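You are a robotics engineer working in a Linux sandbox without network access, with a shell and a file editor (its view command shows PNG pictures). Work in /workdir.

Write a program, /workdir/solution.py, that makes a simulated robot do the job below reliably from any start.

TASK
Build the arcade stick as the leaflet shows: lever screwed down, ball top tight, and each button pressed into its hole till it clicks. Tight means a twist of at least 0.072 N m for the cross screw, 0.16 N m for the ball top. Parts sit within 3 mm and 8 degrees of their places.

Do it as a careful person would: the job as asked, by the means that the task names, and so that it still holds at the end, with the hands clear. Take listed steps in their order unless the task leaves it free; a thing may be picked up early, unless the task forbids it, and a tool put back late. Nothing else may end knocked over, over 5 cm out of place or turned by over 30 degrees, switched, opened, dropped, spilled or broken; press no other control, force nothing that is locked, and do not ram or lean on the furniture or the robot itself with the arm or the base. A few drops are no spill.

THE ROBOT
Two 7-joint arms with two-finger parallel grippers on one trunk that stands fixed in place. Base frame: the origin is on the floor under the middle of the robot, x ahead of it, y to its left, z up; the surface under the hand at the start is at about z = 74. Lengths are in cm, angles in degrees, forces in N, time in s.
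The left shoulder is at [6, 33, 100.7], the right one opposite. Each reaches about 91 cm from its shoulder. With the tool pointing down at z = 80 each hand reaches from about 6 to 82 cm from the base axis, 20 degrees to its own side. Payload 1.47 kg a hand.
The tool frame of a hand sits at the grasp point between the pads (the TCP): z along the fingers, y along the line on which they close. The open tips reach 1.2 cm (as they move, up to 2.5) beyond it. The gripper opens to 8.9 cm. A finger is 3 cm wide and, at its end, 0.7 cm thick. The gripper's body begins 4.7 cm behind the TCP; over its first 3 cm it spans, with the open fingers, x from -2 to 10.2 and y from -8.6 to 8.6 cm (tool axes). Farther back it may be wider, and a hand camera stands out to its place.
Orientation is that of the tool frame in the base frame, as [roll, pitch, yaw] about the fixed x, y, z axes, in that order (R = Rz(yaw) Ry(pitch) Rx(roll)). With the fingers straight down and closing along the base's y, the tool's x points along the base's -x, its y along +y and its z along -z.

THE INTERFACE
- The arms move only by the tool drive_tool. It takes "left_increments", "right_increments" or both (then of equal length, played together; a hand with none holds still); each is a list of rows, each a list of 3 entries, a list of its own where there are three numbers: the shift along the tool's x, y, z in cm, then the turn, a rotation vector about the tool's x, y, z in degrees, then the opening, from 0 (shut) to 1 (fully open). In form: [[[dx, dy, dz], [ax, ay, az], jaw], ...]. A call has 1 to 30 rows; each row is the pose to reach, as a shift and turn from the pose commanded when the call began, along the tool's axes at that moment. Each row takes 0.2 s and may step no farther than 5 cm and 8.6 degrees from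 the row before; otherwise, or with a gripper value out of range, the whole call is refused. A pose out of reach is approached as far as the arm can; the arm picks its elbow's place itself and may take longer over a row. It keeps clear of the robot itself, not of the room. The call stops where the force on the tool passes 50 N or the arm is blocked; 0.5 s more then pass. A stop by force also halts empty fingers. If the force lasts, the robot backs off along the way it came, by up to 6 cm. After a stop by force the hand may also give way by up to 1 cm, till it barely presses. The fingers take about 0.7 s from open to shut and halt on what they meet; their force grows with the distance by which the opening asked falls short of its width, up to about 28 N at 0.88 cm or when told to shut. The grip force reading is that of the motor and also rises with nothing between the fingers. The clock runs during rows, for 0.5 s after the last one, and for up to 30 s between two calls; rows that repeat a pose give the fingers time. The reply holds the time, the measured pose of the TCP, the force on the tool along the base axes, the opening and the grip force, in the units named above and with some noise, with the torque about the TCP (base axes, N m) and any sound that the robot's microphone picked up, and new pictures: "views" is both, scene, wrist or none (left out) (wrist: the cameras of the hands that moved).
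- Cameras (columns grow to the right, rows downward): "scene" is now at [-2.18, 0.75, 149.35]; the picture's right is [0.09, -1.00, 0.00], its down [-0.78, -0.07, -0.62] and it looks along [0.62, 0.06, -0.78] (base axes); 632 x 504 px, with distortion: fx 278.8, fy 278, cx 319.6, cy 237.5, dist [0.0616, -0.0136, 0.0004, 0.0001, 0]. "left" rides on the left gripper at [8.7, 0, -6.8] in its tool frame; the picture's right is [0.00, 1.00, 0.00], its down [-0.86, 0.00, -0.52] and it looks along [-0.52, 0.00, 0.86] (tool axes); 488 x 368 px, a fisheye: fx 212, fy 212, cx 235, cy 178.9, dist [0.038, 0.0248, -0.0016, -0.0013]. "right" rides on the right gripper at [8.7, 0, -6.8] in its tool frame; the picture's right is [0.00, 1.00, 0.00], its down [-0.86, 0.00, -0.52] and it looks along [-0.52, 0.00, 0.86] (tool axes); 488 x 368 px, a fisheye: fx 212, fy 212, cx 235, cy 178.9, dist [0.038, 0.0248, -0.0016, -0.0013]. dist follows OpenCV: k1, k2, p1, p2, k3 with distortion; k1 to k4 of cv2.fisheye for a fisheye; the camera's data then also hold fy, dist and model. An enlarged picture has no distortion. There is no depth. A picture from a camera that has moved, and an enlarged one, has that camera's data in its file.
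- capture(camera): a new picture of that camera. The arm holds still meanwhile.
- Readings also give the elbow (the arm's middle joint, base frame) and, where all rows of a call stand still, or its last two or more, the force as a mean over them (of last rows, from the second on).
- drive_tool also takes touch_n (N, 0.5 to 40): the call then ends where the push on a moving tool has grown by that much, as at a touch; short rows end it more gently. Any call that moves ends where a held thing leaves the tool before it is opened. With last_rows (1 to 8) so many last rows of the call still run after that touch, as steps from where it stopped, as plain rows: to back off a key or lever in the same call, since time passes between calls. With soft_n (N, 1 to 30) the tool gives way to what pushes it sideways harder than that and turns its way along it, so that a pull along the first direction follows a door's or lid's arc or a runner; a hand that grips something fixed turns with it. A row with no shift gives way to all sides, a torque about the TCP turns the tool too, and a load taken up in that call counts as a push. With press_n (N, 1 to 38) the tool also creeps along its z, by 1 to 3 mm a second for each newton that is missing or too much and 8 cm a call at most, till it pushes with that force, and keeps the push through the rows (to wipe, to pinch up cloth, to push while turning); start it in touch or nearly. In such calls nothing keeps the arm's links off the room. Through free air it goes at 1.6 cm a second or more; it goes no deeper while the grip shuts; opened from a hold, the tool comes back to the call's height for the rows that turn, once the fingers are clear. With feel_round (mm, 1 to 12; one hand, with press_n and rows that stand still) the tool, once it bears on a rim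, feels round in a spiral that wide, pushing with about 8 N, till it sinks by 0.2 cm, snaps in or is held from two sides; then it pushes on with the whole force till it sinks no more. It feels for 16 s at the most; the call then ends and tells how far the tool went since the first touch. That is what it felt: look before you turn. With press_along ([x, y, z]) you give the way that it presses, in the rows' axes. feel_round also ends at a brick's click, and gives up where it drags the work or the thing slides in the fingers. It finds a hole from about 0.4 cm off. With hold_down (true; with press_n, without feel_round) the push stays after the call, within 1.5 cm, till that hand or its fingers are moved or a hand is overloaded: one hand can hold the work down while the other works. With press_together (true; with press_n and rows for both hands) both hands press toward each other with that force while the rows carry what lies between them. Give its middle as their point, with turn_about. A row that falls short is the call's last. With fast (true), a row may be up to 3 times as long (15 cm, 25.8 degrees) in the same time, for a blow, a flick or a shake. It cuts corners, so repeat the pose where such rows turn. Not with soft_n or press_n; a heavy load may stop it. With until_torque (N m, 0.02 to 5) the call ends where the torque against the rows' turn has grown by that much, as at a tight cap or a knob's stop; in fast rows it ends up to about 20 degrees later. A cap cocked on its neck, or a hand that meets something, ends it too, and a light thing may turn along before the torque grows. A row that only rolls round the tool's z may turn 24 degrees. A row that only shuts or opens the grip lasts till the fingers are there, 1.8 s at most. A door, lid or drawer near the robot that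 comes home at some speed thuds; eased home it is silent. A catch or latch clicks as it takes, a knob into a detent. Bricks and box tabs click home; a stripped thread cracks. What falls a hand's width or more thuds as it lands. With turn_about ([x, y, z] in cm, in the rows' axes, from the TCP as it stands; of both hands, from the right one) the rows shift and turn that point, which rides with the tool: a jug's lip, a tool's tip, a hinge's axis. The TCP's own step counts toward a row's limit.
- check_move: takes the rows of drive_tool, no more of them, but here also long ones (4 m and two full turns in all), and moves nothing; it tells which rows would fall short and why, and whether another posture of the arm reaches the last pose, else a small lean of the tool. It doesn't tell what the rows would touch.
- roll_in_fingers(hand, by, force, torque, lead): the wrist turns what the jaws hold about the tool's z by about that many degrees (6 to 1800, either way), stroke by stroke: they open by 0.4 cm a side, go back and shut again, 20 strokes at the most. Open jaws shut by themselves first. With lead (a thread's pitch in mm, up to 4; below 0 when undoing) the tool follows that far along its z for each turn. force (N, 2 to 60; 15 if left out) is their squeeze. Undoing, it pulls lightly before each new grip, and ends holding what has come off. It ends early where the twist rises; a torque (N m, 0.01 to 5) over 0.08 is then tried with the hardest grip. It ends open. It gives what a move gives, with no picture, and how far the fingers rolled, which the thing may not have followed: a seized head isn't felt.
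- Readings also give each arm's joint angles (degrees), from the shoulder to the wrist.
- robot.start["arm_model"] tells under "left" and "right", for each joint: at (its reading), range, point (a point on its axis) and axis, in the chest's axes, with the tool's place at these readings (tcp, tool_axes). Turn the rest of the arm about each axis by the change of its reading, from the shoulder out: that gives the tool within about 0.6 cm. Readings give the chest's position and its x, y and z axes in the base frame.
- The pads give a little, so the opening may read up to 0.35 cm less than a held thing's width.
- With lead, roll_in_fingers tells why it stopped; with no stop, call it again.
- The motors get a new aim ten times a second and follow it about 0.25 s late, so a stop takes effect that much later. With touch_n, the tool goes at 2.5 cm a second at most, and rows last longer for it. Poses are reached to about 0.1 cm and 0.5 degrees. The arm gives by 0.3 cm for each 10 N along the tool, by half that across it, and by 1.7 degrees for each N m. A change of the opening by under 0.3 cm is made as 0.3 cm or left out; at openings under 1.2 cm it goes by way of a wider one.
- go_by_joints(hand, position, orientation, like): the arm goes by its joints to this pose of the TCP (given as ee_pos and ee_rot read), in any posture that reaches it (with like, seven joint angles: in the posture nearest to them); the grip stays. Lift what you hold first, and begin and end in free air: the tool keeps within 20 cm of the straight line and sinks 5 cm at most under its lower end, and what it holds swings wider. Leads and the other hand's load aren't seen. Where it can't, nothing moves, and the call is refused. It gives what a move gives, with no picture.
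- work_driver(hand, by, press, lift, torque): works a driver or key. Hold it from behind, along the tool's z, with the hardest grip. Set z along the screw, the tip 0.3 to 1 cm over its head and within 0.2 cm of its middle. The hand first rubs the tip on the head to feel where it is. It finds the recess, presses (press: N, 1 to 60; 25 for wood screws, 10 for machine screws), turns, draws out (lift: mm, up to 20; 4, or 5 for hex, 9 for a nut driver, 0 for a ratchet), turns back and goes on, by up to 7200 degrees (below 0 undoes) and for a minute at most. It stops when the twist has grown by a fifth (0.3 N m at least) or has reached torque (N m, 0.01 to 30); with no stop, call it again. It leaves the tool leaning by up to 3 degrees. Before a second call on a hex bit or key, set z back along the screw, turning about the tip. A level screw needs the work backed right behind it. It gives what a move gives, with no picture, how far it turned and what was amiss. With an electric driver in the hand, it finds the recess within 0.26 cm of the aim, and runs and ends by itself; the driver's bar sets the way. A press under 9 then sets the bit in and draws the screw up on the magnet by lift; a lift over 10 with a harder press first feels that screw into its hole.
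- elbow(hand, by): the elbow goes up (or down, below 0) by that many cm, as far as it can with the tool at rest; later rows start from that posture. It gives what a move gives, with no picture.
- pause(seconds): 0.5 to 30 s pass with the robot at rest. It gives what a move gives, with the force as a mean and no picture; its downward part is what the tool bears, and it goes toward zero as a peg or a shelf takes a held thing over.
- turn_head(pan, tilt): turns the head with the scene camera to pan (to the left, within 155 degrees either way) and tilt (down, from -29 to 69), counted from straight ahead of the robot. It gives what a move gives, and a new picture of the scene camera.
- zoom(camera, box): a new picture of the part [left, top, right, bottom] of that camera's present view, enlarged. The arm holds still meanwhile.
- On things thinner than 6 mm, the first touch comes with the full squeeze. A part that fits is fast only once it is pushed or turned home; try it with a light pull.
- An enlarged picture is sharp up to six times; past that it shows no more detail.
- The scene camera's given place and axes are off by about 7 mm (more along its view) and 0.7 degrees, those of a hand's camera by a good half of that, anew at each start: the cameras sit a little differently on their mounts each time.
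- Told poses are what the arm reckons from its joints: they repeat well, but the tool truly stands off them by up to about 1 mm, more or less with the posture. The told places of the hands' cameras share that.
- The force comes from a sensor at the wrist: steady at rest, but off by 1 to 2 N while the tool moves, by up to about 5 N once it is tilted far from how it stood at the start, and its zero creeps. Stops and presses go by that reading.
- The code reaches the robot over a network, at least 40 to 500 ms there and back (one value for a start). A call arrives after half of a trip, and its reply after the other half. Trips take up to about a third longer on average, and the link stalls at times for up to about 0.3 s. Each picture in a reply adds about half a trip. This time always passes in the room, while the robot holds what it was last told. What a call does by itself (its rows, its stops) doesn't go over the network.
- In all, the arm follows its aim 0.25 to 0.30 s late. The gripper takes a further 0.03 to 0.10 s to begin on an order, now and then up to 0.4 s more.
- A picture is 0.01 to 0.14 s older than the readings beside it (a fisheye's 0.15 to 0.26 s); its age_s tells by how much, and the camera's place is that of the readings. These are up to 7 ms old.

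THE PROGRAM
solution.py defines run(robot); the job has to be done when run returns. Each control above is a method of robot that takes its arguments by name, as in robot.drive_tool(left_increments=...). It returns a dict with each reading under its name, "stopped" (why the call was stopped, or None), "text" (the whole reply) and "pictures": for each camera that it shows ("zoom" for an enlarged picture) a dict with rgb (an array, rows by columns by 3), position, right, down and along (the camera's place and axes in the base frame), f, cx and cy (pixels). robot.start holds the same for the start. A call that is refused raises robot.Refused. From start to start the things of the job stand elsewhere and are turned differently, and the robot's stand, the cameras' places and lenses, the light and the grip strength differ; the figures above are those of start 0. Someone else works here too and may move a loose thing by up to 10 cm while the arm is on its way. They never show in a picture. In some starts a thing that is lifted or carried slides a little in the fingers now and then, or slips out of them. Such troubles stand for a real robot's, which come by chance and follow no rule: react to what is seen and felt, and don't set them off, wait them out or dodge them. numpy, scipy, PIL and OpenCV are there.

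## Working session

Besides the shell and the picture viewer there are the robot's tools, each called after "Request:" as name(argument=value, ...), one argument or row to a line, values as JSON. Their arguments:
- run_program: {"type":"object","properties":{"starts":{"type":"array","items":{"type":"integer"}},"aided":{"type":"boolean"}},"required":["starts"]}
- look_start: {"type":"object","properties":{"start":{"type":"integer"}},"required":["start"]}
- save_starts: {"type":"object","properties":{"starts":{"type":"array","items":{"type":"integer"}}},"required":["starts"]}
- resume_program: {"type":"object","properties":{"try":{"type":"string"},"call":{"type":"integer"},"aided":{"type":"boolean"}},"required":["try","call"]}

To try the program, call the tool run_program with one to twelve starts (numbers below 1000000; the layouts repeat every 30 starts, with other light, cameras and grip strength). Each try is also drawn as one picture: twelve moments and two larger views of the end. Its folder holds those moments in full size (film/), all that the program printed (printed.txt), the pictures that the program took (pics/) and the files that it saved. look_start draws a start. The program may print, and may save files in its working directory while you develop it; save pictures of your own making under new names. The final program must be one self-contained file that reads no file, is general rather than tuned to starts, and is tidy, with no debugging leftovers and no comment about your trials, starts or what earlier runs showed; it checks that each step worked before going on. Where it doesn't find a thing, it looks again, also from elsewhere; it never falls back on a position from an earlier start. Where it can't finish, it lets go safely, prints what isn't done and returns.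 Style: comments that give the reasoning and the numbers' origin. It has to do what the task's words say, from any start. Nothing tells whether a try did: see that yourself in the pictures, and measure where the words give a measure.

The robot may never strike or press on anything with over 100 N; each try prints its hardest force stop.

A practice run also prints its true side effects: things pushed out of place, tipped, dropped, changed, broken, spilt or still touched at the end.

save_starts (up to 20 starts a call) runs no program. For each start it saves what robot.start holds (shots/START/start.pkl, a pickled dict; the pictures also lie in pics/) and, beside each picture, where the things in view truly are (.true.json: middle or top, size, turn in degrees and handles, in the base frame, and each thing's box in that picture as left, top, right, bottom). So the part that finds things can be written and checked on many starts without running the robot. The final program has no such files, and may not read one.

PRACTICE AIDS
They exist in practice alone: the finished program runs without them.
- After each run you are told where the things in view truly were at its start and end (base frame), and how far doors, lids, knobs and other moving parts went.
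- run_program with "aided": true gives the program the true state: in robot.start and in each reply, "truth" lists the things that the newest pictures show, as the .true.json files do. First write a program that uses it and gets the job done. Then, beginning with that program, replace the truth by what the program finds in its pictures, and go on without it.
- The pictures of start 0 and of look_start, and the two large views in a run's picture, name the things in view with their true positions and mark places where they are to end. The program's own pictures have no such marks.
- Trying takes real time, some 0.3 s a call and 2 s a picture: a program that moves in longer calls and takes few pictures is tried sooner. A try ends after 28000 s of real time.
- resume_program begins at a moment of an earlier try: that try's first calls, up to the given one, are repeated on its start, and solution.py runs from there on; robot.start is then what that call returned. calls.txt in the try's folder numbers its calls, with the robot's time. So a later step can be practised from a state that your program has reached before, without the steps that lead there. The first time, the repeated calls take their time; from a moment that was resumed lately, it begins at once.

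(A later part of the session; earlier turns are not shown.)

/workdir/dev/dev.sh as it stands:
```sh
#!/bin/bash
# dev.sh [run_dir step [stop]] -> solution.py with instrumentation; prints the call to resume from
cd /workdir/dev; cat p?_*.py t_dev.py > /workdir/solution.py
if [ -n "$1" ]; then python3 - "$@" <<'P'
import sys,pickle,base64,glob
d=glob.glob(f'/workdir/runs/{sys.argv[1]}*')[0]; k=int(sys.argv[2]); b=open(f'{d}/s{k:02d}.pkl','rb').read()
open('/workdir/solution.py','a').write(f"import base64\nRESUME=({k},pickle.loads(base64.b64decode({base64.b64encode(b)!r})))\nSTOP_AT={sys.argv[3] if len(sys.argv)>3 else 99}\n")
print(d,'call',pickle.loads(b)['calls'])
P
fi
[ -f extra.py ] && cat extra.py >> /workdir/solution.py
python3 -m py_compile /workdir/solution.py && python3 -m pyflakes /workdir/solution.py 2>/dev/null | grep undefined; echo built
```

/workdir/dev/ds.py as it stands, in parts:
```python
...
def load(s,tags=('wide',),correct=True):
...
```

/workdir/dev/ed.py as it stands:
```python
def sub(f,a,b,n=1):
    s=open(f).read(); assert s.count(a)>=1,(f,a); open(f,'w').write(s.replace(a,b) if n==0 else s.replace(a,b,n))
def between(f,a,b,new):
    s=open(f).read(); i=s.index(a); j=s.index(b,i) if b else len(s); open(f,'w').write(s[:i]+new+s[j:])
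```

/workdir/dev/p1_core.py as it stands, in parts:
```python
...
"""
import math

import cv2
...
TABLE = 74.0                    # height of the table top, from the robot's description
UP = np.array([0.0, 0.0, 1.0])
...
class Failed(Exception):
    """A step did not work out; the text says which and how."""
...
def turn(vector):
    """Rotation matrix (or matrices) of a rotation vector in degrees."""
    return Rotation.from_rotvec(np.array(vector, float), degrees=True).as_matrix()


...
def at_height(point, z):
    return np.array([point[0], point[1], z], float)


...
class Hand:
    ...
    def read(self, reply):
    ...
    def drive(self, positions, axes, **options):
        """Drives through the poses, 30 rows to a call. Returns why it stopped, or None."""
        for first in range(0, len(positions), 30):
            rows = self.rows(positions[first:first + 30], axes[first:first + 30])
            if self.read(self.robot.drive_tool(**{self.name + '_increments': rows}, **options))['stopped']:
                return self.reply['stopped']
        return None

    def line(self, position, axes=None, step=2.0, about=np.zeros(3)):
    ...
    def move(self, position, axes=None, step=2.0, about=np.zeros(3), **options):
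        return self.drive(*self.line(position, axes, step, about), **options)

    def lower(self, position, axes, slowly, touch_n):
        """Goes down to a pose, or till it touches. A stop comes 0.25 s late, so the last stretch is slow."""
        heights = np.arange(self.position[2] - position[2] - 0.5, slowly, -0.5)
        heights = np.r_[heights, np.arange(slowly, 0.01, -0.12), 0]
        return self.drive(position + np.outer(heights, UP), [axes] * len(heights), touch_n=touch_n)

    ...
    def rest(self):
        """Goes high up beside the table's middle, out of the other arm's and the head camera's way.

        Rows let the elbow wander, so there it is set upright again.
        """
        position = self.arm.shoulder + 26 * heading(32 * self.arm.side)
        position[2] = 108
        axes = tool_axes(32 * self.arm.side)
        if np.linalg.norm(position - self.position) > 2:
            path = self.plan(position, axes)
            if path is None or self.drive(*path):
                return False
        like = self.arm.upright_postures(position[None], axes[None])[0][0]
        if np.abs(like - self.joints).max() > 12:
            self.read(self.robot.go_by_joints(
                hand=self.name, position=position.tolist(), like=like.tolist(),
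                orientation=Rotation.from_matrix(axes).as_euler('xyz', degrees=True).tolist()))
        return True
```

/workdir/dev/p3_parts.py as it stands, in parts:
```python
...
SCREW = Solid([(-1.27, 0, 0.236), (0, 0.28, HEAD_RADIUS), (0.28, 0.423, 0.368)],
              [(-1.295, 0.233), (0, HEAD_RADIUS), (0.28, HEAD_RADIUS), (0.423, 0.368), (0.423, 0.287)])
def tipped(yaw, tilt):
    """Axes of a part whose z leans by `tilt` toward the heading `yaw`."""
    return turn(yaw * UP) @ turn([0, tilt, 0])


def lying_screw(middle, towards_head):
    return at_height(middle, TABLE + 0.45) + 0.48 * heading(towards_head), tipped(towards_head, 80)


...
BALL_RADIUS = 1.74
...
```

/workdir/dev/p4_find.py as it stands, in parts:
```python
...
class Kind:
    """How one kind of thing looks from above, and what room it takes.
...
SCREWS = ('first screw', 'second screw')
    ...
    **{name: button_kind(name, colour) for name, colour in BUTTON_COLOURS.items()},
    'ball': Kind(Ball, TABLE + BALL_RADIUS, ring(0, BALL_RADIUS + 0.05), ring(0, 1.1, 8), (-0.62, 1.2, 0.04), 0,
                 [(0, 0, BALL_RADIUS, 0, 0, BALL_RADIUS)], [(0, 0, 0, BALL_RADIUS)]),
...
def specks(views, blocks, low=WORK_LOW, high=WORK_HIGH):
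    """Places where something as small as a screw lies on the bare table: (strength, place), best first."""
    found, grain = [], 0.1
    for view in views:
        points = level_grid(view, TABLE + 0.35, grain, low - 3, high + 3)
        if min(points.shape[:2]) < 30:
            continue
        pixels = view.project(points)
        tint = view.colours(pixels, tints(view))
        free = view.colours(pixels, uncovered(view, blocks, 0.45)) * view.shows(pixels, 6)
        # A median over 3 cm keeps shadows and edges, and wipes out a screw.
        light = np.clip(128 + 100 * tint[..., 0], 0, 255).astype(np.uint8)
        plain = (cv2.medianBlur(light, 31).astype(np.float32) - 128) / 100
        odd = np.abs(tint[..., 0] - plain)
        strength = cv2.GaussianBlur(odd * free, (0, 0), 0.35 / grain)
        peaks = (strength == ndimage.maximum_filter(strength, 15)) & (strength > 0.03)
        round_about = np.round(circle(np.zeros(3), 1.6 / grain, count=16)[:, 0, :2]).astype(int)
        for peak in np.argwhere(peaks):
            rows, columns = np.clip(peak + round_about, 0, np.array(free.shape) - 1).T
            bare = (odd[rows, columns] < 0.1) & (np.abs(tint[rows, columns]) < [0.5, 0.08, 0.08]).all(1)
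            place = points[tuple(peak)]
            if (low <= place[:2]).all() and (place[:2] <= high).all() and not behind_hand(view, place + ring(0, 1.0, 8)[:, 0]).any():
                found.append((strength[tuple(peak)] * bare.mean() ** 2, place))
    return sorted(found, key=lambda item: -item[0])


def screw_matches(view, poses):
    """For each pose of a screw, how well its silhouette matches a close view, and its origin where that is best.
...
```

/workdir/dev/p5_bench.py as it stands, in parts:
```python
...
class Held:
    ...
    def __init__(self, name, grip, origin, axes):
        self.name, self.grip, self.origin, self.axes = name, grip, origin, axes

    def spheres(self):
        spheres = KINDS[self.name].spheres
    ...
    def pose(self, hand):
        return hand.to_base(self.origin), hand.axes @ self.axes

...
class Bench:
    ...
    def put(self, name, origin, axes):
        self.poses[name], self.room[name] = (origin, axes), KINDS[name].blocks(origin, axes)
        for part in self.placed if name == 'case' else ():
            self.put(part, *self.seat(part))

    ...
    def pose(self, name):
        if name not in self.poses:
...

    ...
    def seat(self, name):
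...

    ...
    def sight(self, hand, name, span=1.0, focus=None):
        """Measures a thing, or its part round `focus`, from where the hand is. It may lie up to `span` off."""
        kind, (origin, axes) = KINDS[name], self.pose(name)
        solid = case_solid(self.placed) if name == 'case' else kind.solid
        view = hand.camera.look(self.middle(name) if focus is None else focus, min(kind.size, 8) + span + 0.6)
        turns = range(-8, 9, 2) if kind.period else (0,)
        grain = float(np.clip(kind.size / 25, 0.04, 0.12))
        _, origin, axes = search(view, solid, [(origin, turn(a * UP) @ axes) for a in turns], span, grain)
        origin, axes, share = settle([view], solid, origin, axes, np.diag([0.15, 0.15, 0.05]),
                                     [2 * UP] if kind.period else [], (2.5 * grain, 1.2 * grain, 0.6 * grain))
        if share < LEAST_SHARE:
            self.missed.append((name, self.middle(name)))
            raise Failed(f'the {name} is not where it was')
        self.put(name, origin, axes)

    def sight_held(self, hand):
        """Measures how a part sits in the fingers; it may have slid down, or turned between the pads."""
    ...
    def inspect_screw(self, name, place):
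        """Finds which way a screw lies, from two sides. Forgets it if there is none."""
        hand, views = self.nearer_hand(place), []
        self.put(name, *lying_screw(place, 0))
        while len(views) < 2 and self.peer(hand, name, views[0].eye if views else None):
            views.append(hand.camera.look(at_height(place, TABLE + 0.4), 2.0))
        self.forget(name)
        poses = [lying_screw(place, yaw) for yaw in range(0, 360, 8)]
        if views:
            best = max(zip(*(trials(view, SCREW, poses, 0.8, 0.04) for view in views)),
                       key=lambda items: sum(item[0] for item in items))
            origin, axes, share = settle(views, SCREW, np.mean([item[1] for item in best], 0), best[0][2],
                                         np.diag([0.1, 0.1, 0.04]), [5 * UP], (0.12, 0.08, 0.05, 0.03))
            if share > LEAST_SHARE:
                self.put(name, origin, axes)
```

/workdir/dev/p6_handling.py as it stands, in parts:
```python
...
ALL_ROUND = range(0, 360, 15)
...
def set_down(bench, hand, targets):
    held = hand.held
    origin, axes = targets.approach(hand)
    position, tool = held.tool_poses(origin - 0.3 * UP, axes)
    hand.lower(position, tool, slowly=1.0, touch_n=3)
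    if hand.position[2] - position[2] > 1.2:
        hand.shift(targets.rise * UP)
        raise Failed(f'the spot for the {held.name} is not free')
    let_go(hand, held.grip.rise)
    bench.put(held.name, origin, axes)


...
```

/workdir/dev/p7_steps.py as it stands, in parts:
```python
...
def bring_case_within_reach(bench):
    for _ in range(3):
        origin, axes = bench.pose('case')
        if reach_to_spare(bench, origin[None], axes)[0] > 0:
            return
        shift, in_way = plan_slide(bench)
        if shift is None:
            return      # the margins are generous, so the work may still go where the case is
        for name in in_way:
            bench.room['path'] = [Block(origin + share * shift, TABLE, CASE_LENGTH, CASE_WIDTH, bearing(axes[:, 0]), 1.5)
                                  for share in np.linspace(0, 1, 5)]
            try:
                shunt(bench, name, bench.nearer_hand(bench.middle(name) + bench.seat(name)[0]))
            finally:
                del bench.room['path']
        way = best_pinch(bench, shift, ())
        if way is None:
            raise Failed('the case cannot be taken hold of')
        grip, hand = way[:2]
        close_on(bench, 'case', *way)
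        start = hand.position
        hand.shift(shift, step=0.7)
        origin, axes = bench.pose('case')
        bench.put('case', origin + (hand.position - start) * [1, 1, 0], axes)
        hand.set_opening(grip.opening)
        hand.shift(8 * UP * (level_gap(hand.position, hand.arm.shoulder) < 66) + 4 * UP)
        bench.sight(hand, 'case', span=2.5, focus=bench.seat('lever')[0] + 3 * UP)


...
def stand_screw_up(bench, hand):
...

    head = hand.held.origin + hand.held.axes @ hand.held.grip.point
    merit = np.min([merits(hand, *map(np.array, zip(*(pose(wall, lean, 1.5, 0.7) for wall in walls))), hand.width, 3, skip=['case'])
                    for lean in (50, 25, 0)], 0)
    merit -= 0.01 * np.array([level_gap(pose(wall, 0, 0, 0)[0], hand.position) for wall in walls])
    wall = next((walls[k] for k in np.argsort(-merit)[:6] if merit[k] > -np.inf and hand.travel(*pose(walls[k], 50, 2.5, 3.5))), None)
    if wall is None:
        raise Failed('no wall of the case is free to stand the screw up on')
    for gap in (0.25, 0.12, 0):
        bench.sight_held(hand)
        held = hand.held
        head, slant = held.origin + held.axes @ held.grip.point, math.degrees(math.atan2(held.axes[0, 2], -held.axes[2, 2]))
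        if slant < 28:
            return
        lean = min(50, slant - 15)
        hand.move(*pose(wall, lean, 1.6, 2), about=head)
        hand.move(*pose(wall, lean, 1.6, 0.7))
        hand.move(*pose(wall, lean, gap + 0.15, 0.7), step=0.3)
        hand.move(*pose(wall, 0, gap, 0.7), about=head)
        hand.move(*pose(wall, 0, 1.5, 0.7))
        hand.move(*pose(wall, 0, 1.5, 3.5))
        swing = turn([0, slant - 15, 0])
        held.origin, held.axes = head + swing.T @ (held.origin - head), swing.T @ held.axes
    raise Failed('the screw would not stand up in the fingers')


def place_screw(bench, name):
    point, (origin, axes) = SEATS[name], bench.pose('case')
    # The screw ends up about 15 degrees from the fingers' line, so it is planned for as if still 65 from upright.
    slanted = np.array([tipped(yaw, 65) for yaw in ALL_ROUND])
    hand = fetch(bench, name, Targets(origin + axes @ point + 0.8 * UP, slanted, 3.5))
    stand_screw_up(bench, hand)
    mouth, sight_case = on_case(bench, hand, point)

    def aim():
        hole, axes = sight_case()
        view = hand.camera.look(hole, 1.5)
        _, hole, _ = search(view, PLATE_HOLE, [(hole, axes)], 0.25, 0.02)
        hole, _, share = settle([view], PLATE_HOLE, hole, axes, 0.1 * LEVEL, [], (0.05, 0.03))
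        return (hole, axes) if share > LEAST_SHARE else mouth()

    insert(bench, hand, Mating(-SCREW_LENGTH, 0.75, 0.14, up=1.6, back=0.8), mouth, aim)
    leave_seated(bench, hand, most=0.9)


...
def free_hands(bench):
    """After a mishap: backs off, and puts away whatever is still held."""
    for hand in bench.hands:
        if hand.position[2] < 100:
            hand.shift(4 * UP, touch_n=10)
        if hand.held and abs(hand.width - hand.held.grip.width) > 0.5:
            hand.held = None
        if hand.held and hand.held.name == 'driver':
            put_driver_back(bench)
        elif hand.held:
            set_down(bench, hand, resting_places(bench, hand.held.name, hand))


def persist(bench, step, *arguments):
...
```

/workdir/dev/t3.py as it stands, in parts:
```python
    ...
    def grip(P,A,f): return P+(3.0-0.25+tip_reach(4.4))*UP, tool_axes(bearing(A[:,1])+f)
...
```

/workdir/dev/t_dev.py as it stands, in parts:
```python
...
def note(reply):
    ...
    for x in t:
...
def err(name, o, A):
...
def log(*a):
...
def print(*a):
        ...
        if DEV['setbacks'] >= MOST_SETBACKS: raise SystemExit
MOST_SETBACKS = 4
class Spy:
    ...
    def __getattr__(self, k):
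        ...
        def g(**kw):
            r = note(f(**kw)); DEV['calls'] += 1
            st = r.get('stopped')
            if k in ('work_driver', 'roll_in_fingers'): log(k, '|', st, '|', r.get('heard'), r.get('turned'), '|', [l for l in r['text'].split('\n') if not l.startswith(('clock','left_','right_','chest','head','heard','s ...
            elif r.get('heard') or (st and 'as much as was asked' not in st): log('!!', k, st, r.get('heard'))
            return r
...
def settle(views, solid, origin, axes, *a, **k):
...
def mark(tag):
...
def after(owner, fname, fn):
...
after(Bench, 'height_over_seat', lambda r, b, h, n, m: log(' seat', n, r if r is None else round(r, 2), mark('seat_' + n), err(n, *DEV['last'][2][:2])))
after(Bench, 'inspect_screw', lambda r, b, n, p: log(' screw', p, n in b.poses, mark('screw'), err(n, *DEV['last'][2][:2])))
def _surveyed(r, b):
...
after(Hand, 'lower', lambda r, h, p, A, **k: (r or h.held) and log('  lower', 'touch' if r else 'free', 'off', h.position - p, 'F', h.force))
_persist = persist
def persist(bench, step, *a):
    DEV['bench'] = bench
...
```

```bash
cd /workdir/dev; python3 - <<'E'
from ed import *
# --- core
sub('p1_core.py','''            if self.read(self.robot.drive_tool(**{self.name + '_increments': rows}, **options))['stopped']:
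                return self.reply['stopped']
        return None
''','''            stopped = self.read(self.robot.drive_tool(**{self.name + '_increments': rows}, **options))['stopped']
            if stopped and self.held and 'left the tool' in stopped:
                name, self.held = self.held.name, None
                raise Failed(f'the {name} has slipped out of the fingers')
            if stopped:
                return stopped
        return None
''')
sub('p1_core.py','''            self.read(self.robot.go_by_joints(
                hand=self.name, position=position.tolist(), like=like.tolist(),
                orientation=Rotation.from_matrix(axes).as_euler('xyz', degrees=True).tolist()))
''','''            with contextlib.suppress(self.robot.Refused):
                self.read(self.robot.go_by_joints(
                    hand=self.name, position=position.tolist(), like=like.tolist(),
                    orientation=Rotation.from_matrix(axes).as_euler('xyz', degrees=True).tolist()))
''')
sub('p1_core.py','import math\n','import contextlib\nimport math\n')
# --- specks
sub('p4_find.py','''                found.append((strength[tuple(peak)] * bare.mean() ** 2, place))''','''                line = strength[rows, columns].reshape(2, -1).min(0).max()     # an edge goes on to both sides
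                found.append(((strength[tuple(peak)] - line) * bare.mean() ** 2, place))''')
between('p5_bench.py',"        poses = [lying_screw(place, yaw)",None,'''        poses = [lying_screw(place, yaw) for yaw in range(0, 360, 6)] + [(at_height(place, TABLE + 0.42), tipped(0, 180))]
        best = max(zip(*(screw_matches(view, poses) for view in views)),
                   key=lambda items: sum(item[0] for item in items), default=[])
        # A screw matches by 0.9, the edges of other things by 0.7 at most.
        if any(score > 0.76 for score, _, _ in best):
            _, origin, axes = max(best, key=lambda item: item[0])
            self.put(name, *settle(views, SCREW, origin, axes, np.diag([0.08, 0.08, 0.04]), [3 * UP], (0.1, 0.06, 0.03))[:2])
''')
sub('p5_bench.py',"turns = range(-8, 9, 2) if kind.period else (0,)","turns = np.arange(-4 - 2 * span, 5 + 2 * span) * 2 if kind.period else (0,)")
sub('p5_bench.py',"        self.name, self.grip, self.origin, self.axes = name, grip, origin, axes\n","        self.name, self.grip, self.origin, self.axes = name, grip, origin, axes\n        self.as_taken = origin, axes\n")
# --- steps
between('p7_steps.py',"    for gap in (0.25, 0.12, 0):","    raise Failed('the screw would not stand",'''    held = hand.held

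    def slant():
        return math.degrees(math.atan2(held.axes[0, 2], -held.axes[2, 2]))

    for gap in (0.25, 0.12, 0):
        head, lean = held.origin + held.axes @ held.grip.point, min(50, slant() - 15)
        hand.move(*pose(wall, lean, 1.6, 2), about=head)
        hand.move(*pose(wall, lean, 1.6, 0.7))
        hand.move(*pose(wall, lean, gap + 0.15, 0.7), step=0.3)
        hand.move(*pose(wall, 0, gap, 0.7), about=head)
        hand.move(*pose(wall, 0, 1.5, 0.7))
        hand.move(*pose(wall, 0, 1.5, 3.5))
        swing = turn([0, slant() - 10, 0])
        held.origin, held.axes = head + swing @ (held.origin - head), swing @ held.axes
        bench.sight_held(hand)
        if slant() < 28:
            return
''')
sub('p7_steps.py',"""    # The screw ends up about 15 degrees from the fingers' line, so it is planned for as if still 65 from upright.
    slanted = np.array([tipped(yaw, 65) for yaw in ALL_ROUND])""","""    # The screw will be swung by about 75 degrees between the fingers, which the plan has to allow for.
    slanted = np.array([tipped(yaw, 75) for yaw in ALL_ROUND])""")
sub('p7_steps.py',"bench.sight(hand, 'case', span=2.5, focus=bench.seat('lever')[0] + 3 * UP)","# The pinch is off the middle, so the case may have turned in it on the way.\n        bench.sight(hand, 'case', span=4, focus=bench.seat('lever')[0] + 3 * UP)")
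sub('p7_steps.py',"""        elif hand.held:
            set_down(""","""        elif hand.held:
            if hand.held.name in SCREWS:
                hand.held.origin, hand.held.axes = hand.held.as_taken       # set on its tip, it lies down by itself
            set_down(""")
sub('p6_handling.py',"hand.lower(position, tool, slowly=1.0, touch_n=3)\n    if hand.position[2] - position[2] > 1.2:","hand.lower(position, tool, slowly=1.6 if held.name in SCREWS else 1.0, touch_n=3)\n    if hand.position[2] - position[2] > 1.7:")
sub('t_dev.py',"_persist = persist\n","""def _rested(r, h):
    if not r:
        log(' REST FAILED', h.name, h.joints, h.position)
        pickle.dump((h.name, h.joints, h.position, h.axes, h.width, h.opening, {k: [b.__dict__ for b in v] for k, v in h.room.items()}), open(f"rest{DEV['calls']}.pkl", 'wb'))
after(Hand, 'rest', _rested)
_persist = persist
""")
sub('t_dev.py',"mark('screw'), err(n, *DEV['last'][2][:2])))","*((mark('screw'), err(n, *DEV['last'][2][:2])) if n in b.poses else ())))")
sub('t_dev.py',"            r = note(f(**kw)); DEV['calls'] += 1\n","            try: r = note(f(**kw))\n            except self.Refused as e: log('REFUSED', k, e, kw if k == 'go_by_joints' else '', [h.joints for h in DEV['bench'].hands]); raise\n            DEV['calls'] += 1\n")
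sub('t_dev.py',"MOST_SETBACKS = 4","MOST_SETBACKS = 3")
E
cat ds.py | head -40; python3 - <<'E'
import json,glob
for s in (0,10,15,21):
    for f in glob.glob(f'/workdir/shots/{s}/pics/*scene*.true.json'):
        t=json.load(open(f)); t=t['things'] if isinstance(t,dict) else t
        print(s,[x for x in t if x['name']=='ball top'])
E
```

```text
from lib import *
STARTS=list(range(30,48))
def load(s,tags=('wide',),correct=True):
    D,T,SC,ERR=pickle.load(open(glob.glob(f'/workdir/runs/02[34]_start{s}/data.pkl')[0],'rb'))
    out=[]
    for t,h,d in D:
        if t in tags:
            v=mkview(d); v.hand=h; v.tag=t
            v.correct(ERR[h][1] if h and correct else np.zeros(6))
            if s==31 and h and correct: v.correct(np.array({'right':[-0.32,0.19,-0.41,0.51,-0.02,-0.23],'left':[-0.09,-0.02,-0.31,0.27,0.18,0.4]}[h]))
            out.append(v)
    return out,T,SC,ERR
NAMES={'case':'arcade stick case','block':'tool block','rack':'screw holder','washer':'dust washer','lever':'joystick lever','ball':'ball top',**{n:n+' push button' for n in BUTTON_HOLES}}
def leaflet_blocks_truth(T):
    l=T.get('arcade stick leaflet',dict(centre=[98,8,87],yaw=-90)); A=turn(l['yaw']*UP); o=at_height(l['centre'],74)-9.65*A[:,1]
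    return [Block(o+A[:,1]*(13.5*k/6+20)/2,74+26.5*(k+1)/6,42,20-13.5*k/6,l['yaw']) for k in range(6)]
def truth(T,n):
    if n=='block': return T['electric cross screwdriver']
    if n=='rack' and 'screw holder' not in T:
        w=T['dust washer']; return dict(centre=np.array(w['centre'])+1.4*heading(w['yaw']),yaw=w['yaw'])
    return T[NAMES[n]]
0 [{'name': 'ball top', 'centre': [64.5, 48.1, 75.7], 'size': [3.5, 3.4, 3.4], 'yaw': 39.0, 'tilt': 0, 'foot_top_z': [74.0, 77.4]}]
10 [{'name': 'ball top', 'centre': [74.5, 34.7, 75.6], 'size': [3.5, 3.4, 3.4], 'yaw': 37.0, 'tilt': 157, 'foot_top_z': [73.2, 78.1], 'box': [151, 195, 164, 206]}]
15 [{'name': 'ball top', 'centre': [74.8, 38.1, 75.6], 'size': [3.5, 3.4, 3.4], 'yaw': 139.0, 'tilt': 118, 'foot_top_z': [72.8, 78.4]}]
21 [{'name': 'ball top', 'centre': [65.5, 34.7, 75.6], 'size': [3.5, 3.4, 3.4], 'yaw': 81.0, 'tilt': 118, 'foot_top_z': [72.9, 78.2]}]
```

```bash
cd /workdir/dev; python3 - <<'E'
from ed import *
sub('p4_find.py',"'ball': Kind(Ball, TABLE + BALL_RADIUS,","'ball': Kind(Ball, TABLE + 1.66,")
E
./dev.sh
```

```text
built
```

Request:
run_program(
  starts=[61,62,63,65,66,67],
  aided=true,
)

```text
start 61: the program ran to its end; ended at 1552 s after 680 calls; force stops 0; side effects: none; picture: runs/027_start61/film.png
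truly, at the start (base frame, cm): arcade stick case middle [48.1, 11.7, 76.6], turned -100.0 degrees; joystick lever middle [69.7, 12.2, 77.7], turned 155.0 degrees; dust washer middle [77.9, 33.6, 76.9], turned -77.0 degrees; ball top middle [75.6, 46.8, 75.7], turned -118.0 degrees; pink push button middle [70.0, 0.9, 75.6], turned 74.0 degrees; white push button middle [79.2, -12.1, 75.6], turned -159.0 degrees; green push button middle [58.8, -30.3, 75.6], turned 168.0 degrees; blue push button middle [61.9, -14.4, 75.6], turned 21.0 degrees; red push button middle [49.6, -23.2, 75.6], turned 162.0 degrees; grey push button middle [73.4, -4.5, 75.6], turned 170.0 degrees; orange push button middle [78.6, 13.1, 75.6], turned -114.0 degrees; yellow push button middle [69.3, -19.6, 75.6], turned 121.0 degrees; electric cross screwdriver middle [46.0, 41.4, 89.9], turned -122.0 degrees; way bar (green end pushed in: it drives in; red: o middle [45.6, 41.7, 84.8], slid to 0.5 (shut -0.5, open 0.5); electric cross screwdriver shaft middle [46.1, 41.4, 79.5], turned to -0.0 degrees (shut 0.0, open 360.0); tool block middle [46.1, 41.4, 77.5], turned -122.0 degrees
truly, at the end (base frame, cm): arcade stick case middle [48.0, 11.8, 76.6], turned -100.0 degrees; joystick lever middle [49.5, 19.7, 79.9], turned 80.0 degrees; dust washer middle [49.5, 19.7, 80.0], turned -60.0 degrees; ball top middle [49.5, 19.7, 84.3], turned -138.0 degrees; pink push button middle [70.0, 0.9, 75.6], turned 74.0 degrees; white push button middle [53.8, 7.7, 78.4], turned -136.0 degrees; green push button middle [47.9, 1.6, 78.4], turned -137.0 degrees; blue push button middle [43.9, 11.3, 78.4], turned 14.0 degrees; red push button middle [48.1, 9.9, 78.4], turned -161.0 degrees; grey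 push button middle [53.1, 3.3, 78.4], turned -172.0 degrees; orange push button middle [60.9, -10.7, 78.7], turned 68.0 degrees; yellow push button middle [48.6, 5.8, 78.4], turned -169.0 degrees; electric cross screwdriver middle [45.8, 41.5, 89.9], turned -121.0 degrees; way bar (green end pushed in: it drives in; red: o middle [45.5, 41.7, 84.8], slid to 0.5 (shut -0.5, open 0.5); electric cross screwdriver shaft middle [45.9, 41.4, 79.5], turned to -33496.0 degrees (shut 0.0, open 360.0); tool block middle [46.0, 41.4, 77.5], turned -122.0 degrees
truly, parts that move: way bar (green end pushed in: it drives in; red: o slides from -5 (shut) to 5 (open) mm: 5 at the start, 5 to 5 on the way, 5 at the end; electric cross screwdriver shaft turns from 0 (shut) to 360 (open) degrees: -0 at the start, -33496 to -0 on the way, -33496 at the end
Setback: the lever is not where it was.
Setback: the second screw could not be driven home.
Setback: the orange has slipped out of the fingers.

start 62: the program ran to its end; ended at 1183 s after 692 calls; force stops 0; side effects: none; picture: runs/027_start62/film.png
truly, at the start (base frame, cm): arcade stick case middle [62.3, 7.8, 76.6], turned -89.0 degrees; joystick lever middle [38.1, 21.0, 77.7], turned 82.0 degrees; dust washer middle [60.7, 35.5, 76.9], turned -92.0 degrees; ball top middle [73.8, 49.9, 75.7], turned 94.0 degrees; pink push button middle [75.8, 9.8, 75.6], turned -180.0 degrees; white push button middle [74.4, -27.1, 75.6], turned 127.0 degrees; green push button middle [40.6, -9.7, 75.6], turned 108.0 degrees; blue push button middle [53.5, -17.5, 75.6], turned 113.0 degrees; red push button middle [46.3, 10.1, 75.6], turned 86.0 degrees; grey push button middle [56.0, -31.5, 75.6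], turned 68.0 degrees; orange push button middle [65.3, -16.0, 75.6], turned 163.0 degrees; yellow push button middle [56.6, -24.6, 75.6], turned 90.0 degrees; electric cross screwdriver middle [48.9, 42.9, 89.9], turned -75.0 degrees; way bar (green end pushed in: it drives in; red: o middle [48.4, 42.8, 84.8], slid to 0.5 (shut -0.5, open 0.5); electric cross screwdriver shaft middle [49.0, 42.9, 79.5], turned to -0.0 degrees (shut 0.0, open 360.0); tool block middle [49.0, 42.9, 77.5], turned -75.0 degrees
truly, at the end (base frame, cm): arcade stick case middle [60.0, 8.9, 76.6], turned -87.0 degrees; joystick lever middle [59.7, 16.9, 79.9], turned 93.0 degrees; dust washer middle [59.7, 16.9, 80.0], turned -58.0 degrees; cross screw middle [63.0, 17.1, 79.0], turned 29.0 degrees; cross screw middle [56.3, 16.8, 79.0], turned 48.0 degrees; ball top middle [59.7, 16.9, 84.3], turned 73.0 degrees; pink push button middle [75.8, 9.8, 75.6], turned -180.0 degrees; white push button middle [66.5, 6.2, 78.4], turned 159.0 degrees; green push button middle [40.6, -9.7, 75.6], turned 108.0 degrees; blue push button middle [53.5, -17.5, 75.6], turned 113.0 degrees; red push button middle [60.5, 7.1, 78.4], turned 102.0 degrees; grey push button middle [66.8, 1.7, 78.4], turned 143.0 degrees; orange push button middle [65.3, -16.0, 75.6], turned 163.0 degrees; yellow push button middle [61.8, 3.1, 79.8], turned 138.0 degrees; electric cross screwdriver middle [48.8, 43.1, 89.9], turned -75.0 degrees; way bar (green end pushed in: it drives in; red: o middle [48.3, 42.9, 84.8], slid to 0.5 (shut -0.5, open 0.5)
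truly, parts that move: way bar (green end pushed in: it drives in; red: o slides from -5 (shut) to 5 (open) mm: 5 at the start, 5 to 5 on the way, 5 at the end; electric cross screwdriver shaft turns from 0 (shut) to 360 (open) degrees: -0 at the start, -4611.7 to -0 on the way, -4611.7 at the end
Setback: the yellow has not dropped into its place.
Setback: the yellow is nowhere to be seen.
Setback: the yellow is nowhere to be seen.

start 63: the program ran to its end; ended at 1277 s after 609 calls; force stops 0; side effects: none; picture: runs/027_start63/film.png
truly, at the start (base frame, cm): arcade stick case middle [62.5, 3.0, 76.6], turned -90.0 degrees; joystick lever middle [46.5, 16.1, 77.7], turned -92.0 degrees; dust washer middle [65.8, 35.1, 76.9], turned -88.0 degrees; ball top middle [52.7, 23.0, 75.7], turned 91.0 degrees; pink push button middle [51.8, -16.7, 75.6], turned -2.0 degrees; white push button middle [75.8, -24.9, 75.6], turned 92.0 degrees; green push button middle [41.2, -12.2, 75.6], turned 25.0 degrees; blue push button middle [76.6, 11.4, 75.6], turned -56.0 degrees; red push button middle [75.4, 1.1, 75.6], turned 11.0 degrees; grey push button middle [61.4, -39.7, 75.6], turned -126.0 degrees; orange push button middle [67.6, -24.2, 75.6], turned 106.0 degrees; yellow push button middle [55.4, -32.7, 75.6], turned -44.0 degrees; electric cross screwdriver middle [55.0, 32.9, 89.9], turned -120.0 degrees; way bar (green end pushed in: it drives in; red: o middle [54.6, 33.1, 84.8], slid to 0.5 (shut -0.5, open 0.5); electric cross screwdriver shaft middle [55.1, 32.9, 79.5], turned to -0.0 degrees (shut 0.0, open 360.0); tool block middle [55.1, 32.8, 77.5], turned -120.0 degrees
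truly, at the end (base frame, cm): arcade stick case middle [59.5, 3.4, 76.6], turned -86.0 degrees; joystick lever middle [59.1, 11.5, 79.9], turned -87.0 degrees; dust washer middle [59.2, 11.5, 80.0], turned -86.0 degrees; ball top middle [59.1, 11.5, 84.3], turned 156.0 degrees; pink push button middle [57.4, -6.4, 78.4], turned 17.0 degrees; white push button middle [66.1, 0.8, 78.4], turned 126.0 degrees; green push button middle [61.8, -6.5, 78.4], turned 73.0 degrees; blue push button middle [55.6, 1.9, 78.4], turned -70.0 degrees; red push button middle [60.1, 1.6, 78.4], turned 21.0 degrees; grey push button middle [66.4, -3.7, 78.4], turned -47.0 degrees; orange push button middle [57.1, -2.2, 78.4], turned 139.0 degrees; yellow push button middle [61.5, -2.3, 78.4], turned -72.0 degrees; electric cross screwdriver middle [55.0, 33.0, 89.9], turned -120.0 degrees; way bar (green end pushed in: it drives in; red: o middle [54.6, 33.2, 84.8], slid to 0.5 (shut -0.5, open 0.5); electric cross screwdriver shaft middle [55.0, 32.9, 79.5], turned to -4730.4 degrees (shut 0.0, open 360.0); tool block middle [55.1, 32.8, 77.5], turned -120.0 degrees
truly, parts that move: way bar (green end pushed in: it drives in; red: o slides from -5 (shut) to 5 (open) mm: 5 at the start, 5 to 5 on the way, 5 at the end; electric cross screwdriver shaft turns from 0 (shut) to 360 (open) degrees: -0 at the start, -4730.4 to -0 on the way, -4730.4 at the end
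The arcade stick is built.

start 65: the program ran to its end; ended at 1080 s after 562 calls; force stops 0; side effects: none; picture: runs/027_start65/film.png
truly, at the start (base frame, cm): arcade stick case middle [59.4, -6.0, 76.6], turned -151.0 degrees; joystick lever middle [56.5, 14.2, 77.7], turned 73.0 degrees; dust washer middle [68.0, 21.6, 76.9], turned -88.0 degrees; ball top middle [77.8, 23.8, 75.7], turned -177.0 degrees; pink push button middle [67.5, -25.1, 75.6], turned 39.0 degrees; white push button middle [59.2, -52.4, 75.6], turned 49.0 degrees; green push button middle [46.2, -36.6, 75.6], turned 58.0 degrees; blue push button middle [88.9, -34.8, 75.6], turned 129.0 degrees; red push button middle [60.6, -36.2, 75.6], turned -14.0 degrees; grey push button middle [81.1, -35.9, 75.6], turned -39.0 degrees; orange push button middle [57.8, -29.2, 75.6], turned -70.0 degrees; yellow push button middle [72.3, -33.3, 75.6], turned -12.0 degrees; electric cross screwdriver middle [56.8, 28.6, 89.9], turned -116.0 degrees; way bar (green end pushed in: it drives in; red: o middle [56.4, 28.8, 84.8], slid to 0.5 (shut -0.5, open 0.5); electric cross screwdriver shaft middle [56.8, 28.6, 79.5], turned to -0.0 degrees (shut 0.0, open 360.0); tool block middle [56.9, 28.5, 77.5], turned -116.0 degrees
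truly, at the end (base frame, cm): arcade stick case middle [49.6, -4.7, 76.6], turned -145.0 degrees; joystick lever middle [56.4, -0.2, 79.9], turned 35.0 degrees; dust washer middle [56.4, -0.2, 80.0], turned -70.0 degrees; cross screw middle [58.3, -3.0, 79.0], turned 39.0 degrees; ball top middle [56.4, -0.2, 84.3], turned 101.0 degrees; pink push button middle [40.1, -7.9, 78.4], turned 80.0 degrees; white push button middle [50.8, -11.7, 78.4], turned 83.0 degrees; green push button middle [42.3, -11.7, 78.4], turned 96.0 degrees; blue push button middle [46.4, -2.1, 78.4], turned -165.0 degrees; red push button middle [48.4, -6.1, 78.4], turned 25.0 degrees; grey push button middle [47.1, -14.3, 78.4], turned -19.0 degrees; orange push button middle [43.6, -5.5, 78.4], turned -66.0 degrees; yellow push button middle [45.8, -9.3, 78.4], turned 25.0 degrees; electric cross screwdriver middle [56.7, 28.7, 89.9], turned -116.0 degrees; way bar (green end pushed in: it drives in; red: o middle [56.3, 28.9, 84.8], slid to 0.5 (shut -0.5, open 0.5); electric cross screwdriver shaft middle [56.8, 28.6, 79.5], turned to -4624.9 degrees (shut 0.0, open 360.0)
truly, parts that move: way bar (green end pushed in: it drives in; red: o slides from -5 (shut) to 5 (open) mm: 5 at the start, 5 to 5 on the way, 5 at the end; electric cross screwdriver shaft turns from 0 (shut) to 360 (open) degrees: -0 at the start, -4624.9 to -0 on the way, -4624.9 at the end
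The arcade stick is built.

start 66: the program ran to its end; ended at 1698 s after 908 calls; force stops 0; side effects: none; picture: runs/027_start66/film.png
truly, at the start (base frame, cm): arcade stick case middle [52.2, -1.6, 76.6], turned 90.0 degrees; joystick lever middle [59.8, 28.4, 77.7], turned -103.0 degrees; dust washer middle [72.3, 20.3, 76.9], turned -83.0 degrees; ball top middle [69.1, -1.3, 75.7], turned -24.0 degrees; pink push button middle [54.7, -43.0, 75.6], turned -35.0 degrees; white push button middle [58.5, -37.3, 75.6], turned -105.0 degrees; green push button middle [64.0, -42.4, 75.6], turned -180.0 degrees; blue push button middle [76.3, -34.4, 75.6], turned -23.0 degrees; red push button middle [67.8, -20.8, 75.6], turned -70.0 degrees; grey push button middle [37.4, -45.1, 75.6], turned 67.0 degrees; orange push button middle [73.0, -14.2, 75.6], turned -130.0 degrees; yellow push button middle [39.5, -23.8, 75.6], turned -66.0 degrees; electric cross screwdriver middle [46.9, 25.2, 89.9], turned -108.0 degrees; way bar (green end pushed in: it drives in; red: o middle [46.5, 25.4, 84.8], slid to 0.5 (shut -0.5, open 0.5); electric cross screwdriver shaft middle [47.0, 25.2, 79.5], turned to -0.0 degrees (shut 0.0, open 360.0); tool block middle [47.0, 25.2, 77.5], turned -108.0 degrees
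truly, at the end (base frame, cm): arcade stick case middle [50.9, -0.8, 76.6], turned 86.0 degrees; joystick lever middle [50.2, -8.9, 79.9], turned -95.0 degrees; dust washer middle [50.2, -8.8, 80.0], turned -103.0 degrees; ball top middle [50.2, -8.9, 84.3], turned -21.0 degrees; pink push button middle [54.5, 8.6, 78.4], turned 17.0 degrees; white push button middle [44.8, 2.7, 78.4], turned -60.0 degrees; green push button middle [50.1, 9.3, 78.4], turned -126.0 degrees; blue push button middle [55.0, 0.1, 78.4], turned 1.0 degrees; red push button middle [50.7, 1.1, 78.4], turned -40.0 degrees; grey push button middle [45.1, 7.2, 78.4], turned 122.0 degrees; orange push button middle [54.2, 4.4, 78.4], turned -97.0 degrees; yellow push button middle [49.8, 5.1, 78.4], turned -26.0 degrees; electric cross screwdriver middle [47.0, 25.1, 89.9], turned -108.0 degrees; way bar (green end pushed in: it drives in; red: o middle [46.5, 25.2, 84.9], slid to 0.5 (shut -0.5, open 0.5); electric cross screwdriver shaft middle [46.9, 25.1, 79.5], turned to -8178.7 degrees (shut 0.0, open 360.0); tool block middle [46.9, 25.1, 77.5], turned -108.0 degrees
truly, parts that move: way bar (green end pushed in: it drives in; red: o slides from -5 (shut) to 5 (open) mm: 5 at the start, 5 to 5 on the way, 5 at the end; electric cross screwdriver shaft turns from 0 (shut) to 360 (open) degrees: -0 at the start, -8178.7 to -0 on the way, -8178.7 at the end
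The arcade stick is built.

start 67: the program ran to its end; ended at 1486 s after 690 calls; force stops 0; side effects: none; picture: runs/027_start67/film.png
truly, at the start (base frame, cm): arcade stick case middle [59.9, -8.0, 76.6], turned -91.0 degrees; joystick lever middle [43.0, 11.3, 77.7], turned 30.0 degrees; dust washer middle [71.3, 21.7, 76.9], turned -93.0 degrees; ball top middle [78.3, 25.1, 75.7], turned 144.0 degrees; pink push button middle [44.3, -5.8, 75.6], turned -46.0 degrees; white push button middle [41.2, -28.4, 75.6], turned 172.0 degrees; green push button middle [56.1, -29.8, 75.6], turned -57.0 degrees; blue push button middle [73.8, -28.6, 75.6], turned -62.0 degrees; red push button middle [35.9, -21.2, 75.6], turned 143.0 degrees; grey push button middle [41.3, -39.9, 75.6], turned 122.0 degrees; orange push button middle [44.2, -19.1, 75.6], turned -152.0 degrees; yellow push button middle [62.1, -40.5, 75.6], turned -101.0 degrees; electric cross screwdriver middle [55.8, 29.1, 89.9], turned -77.0 degrees; way bar (green end pushed in: it drives in; red: o middle [55.3, 29.0, 84.8], slid to 0.5 (shut -0.5, open 0.5); electric cross screwdriver shaft middle [55.9, 29.2, 79.5], turned to -0.0 degrees (shut 0.0, open 360.0); tool block middle [55.9, 29.2, 77.5], turned -77.0 degrees
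truly, at the end (base frame, cm): arcade stick case middle [55.1, -10.2, 76.6], turned -85.0 degrees; joystick lever middle [54.5, -2.1, 79.9], turned 95.0 degrees; dust washer middle [54.5, -2.0, 80.0], turned -88.0 degrees; ball top middle [54.5, -2.1, 84.3], turned 106.0 degrees; pink push button middle [53.2, -20.0, 78.4], turned -30.0 degrees; white push button middle [61.8, -12.6, 78.4], turned -168.0 degrees; green push button middle [57.6, -20.0, 78.4], turned -38.0 degrees; blue push button middle [51.3, -11.7, 78.4], turned -43.0 degrees; red push button middle [55.7, -11.9, 78.4], turned 149.0 degrees; grey push button middle [62.2, -17.1, 78.4], turned 96.0 degrees; orange push button middle [52.8, -15.8, 78.4], turned -148.0 degrees; yellow push button middle [57.2, -15.8, 78.4], turned -110.0 degrees; electric cross screwdriver middle [56.0, 29.1, 89.9], turned -77.0 degrees; way bar (green end pushed in: it drives in; red: o middle [55.4, 29.0, 84.9], slid to 0.5 (shut -0.5, open 0.5); electric cross screwdriver shaft middle [55.8, 29.1, 79.5], turned to -4697.2 degrees (shut 0.0, open 360.0); tool block middle [55.7, 29.1, 77.5], turned -77.0 degrees
truly, parts that move: way bar (green end pushed in: it drives in; red: o slides from -5 (shut) to 5 (open) mm: 5 at the start, 5 to 5 on the way, 5 at the end; electric cross screwdriver shaft turns from 0 (shut) to 360 (open) degrees: -0 at the start, -4697.2 to -0 on the way, -4697.2 at the end
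Setback: the first screw is not where it was.
The arcade stick is built.
```

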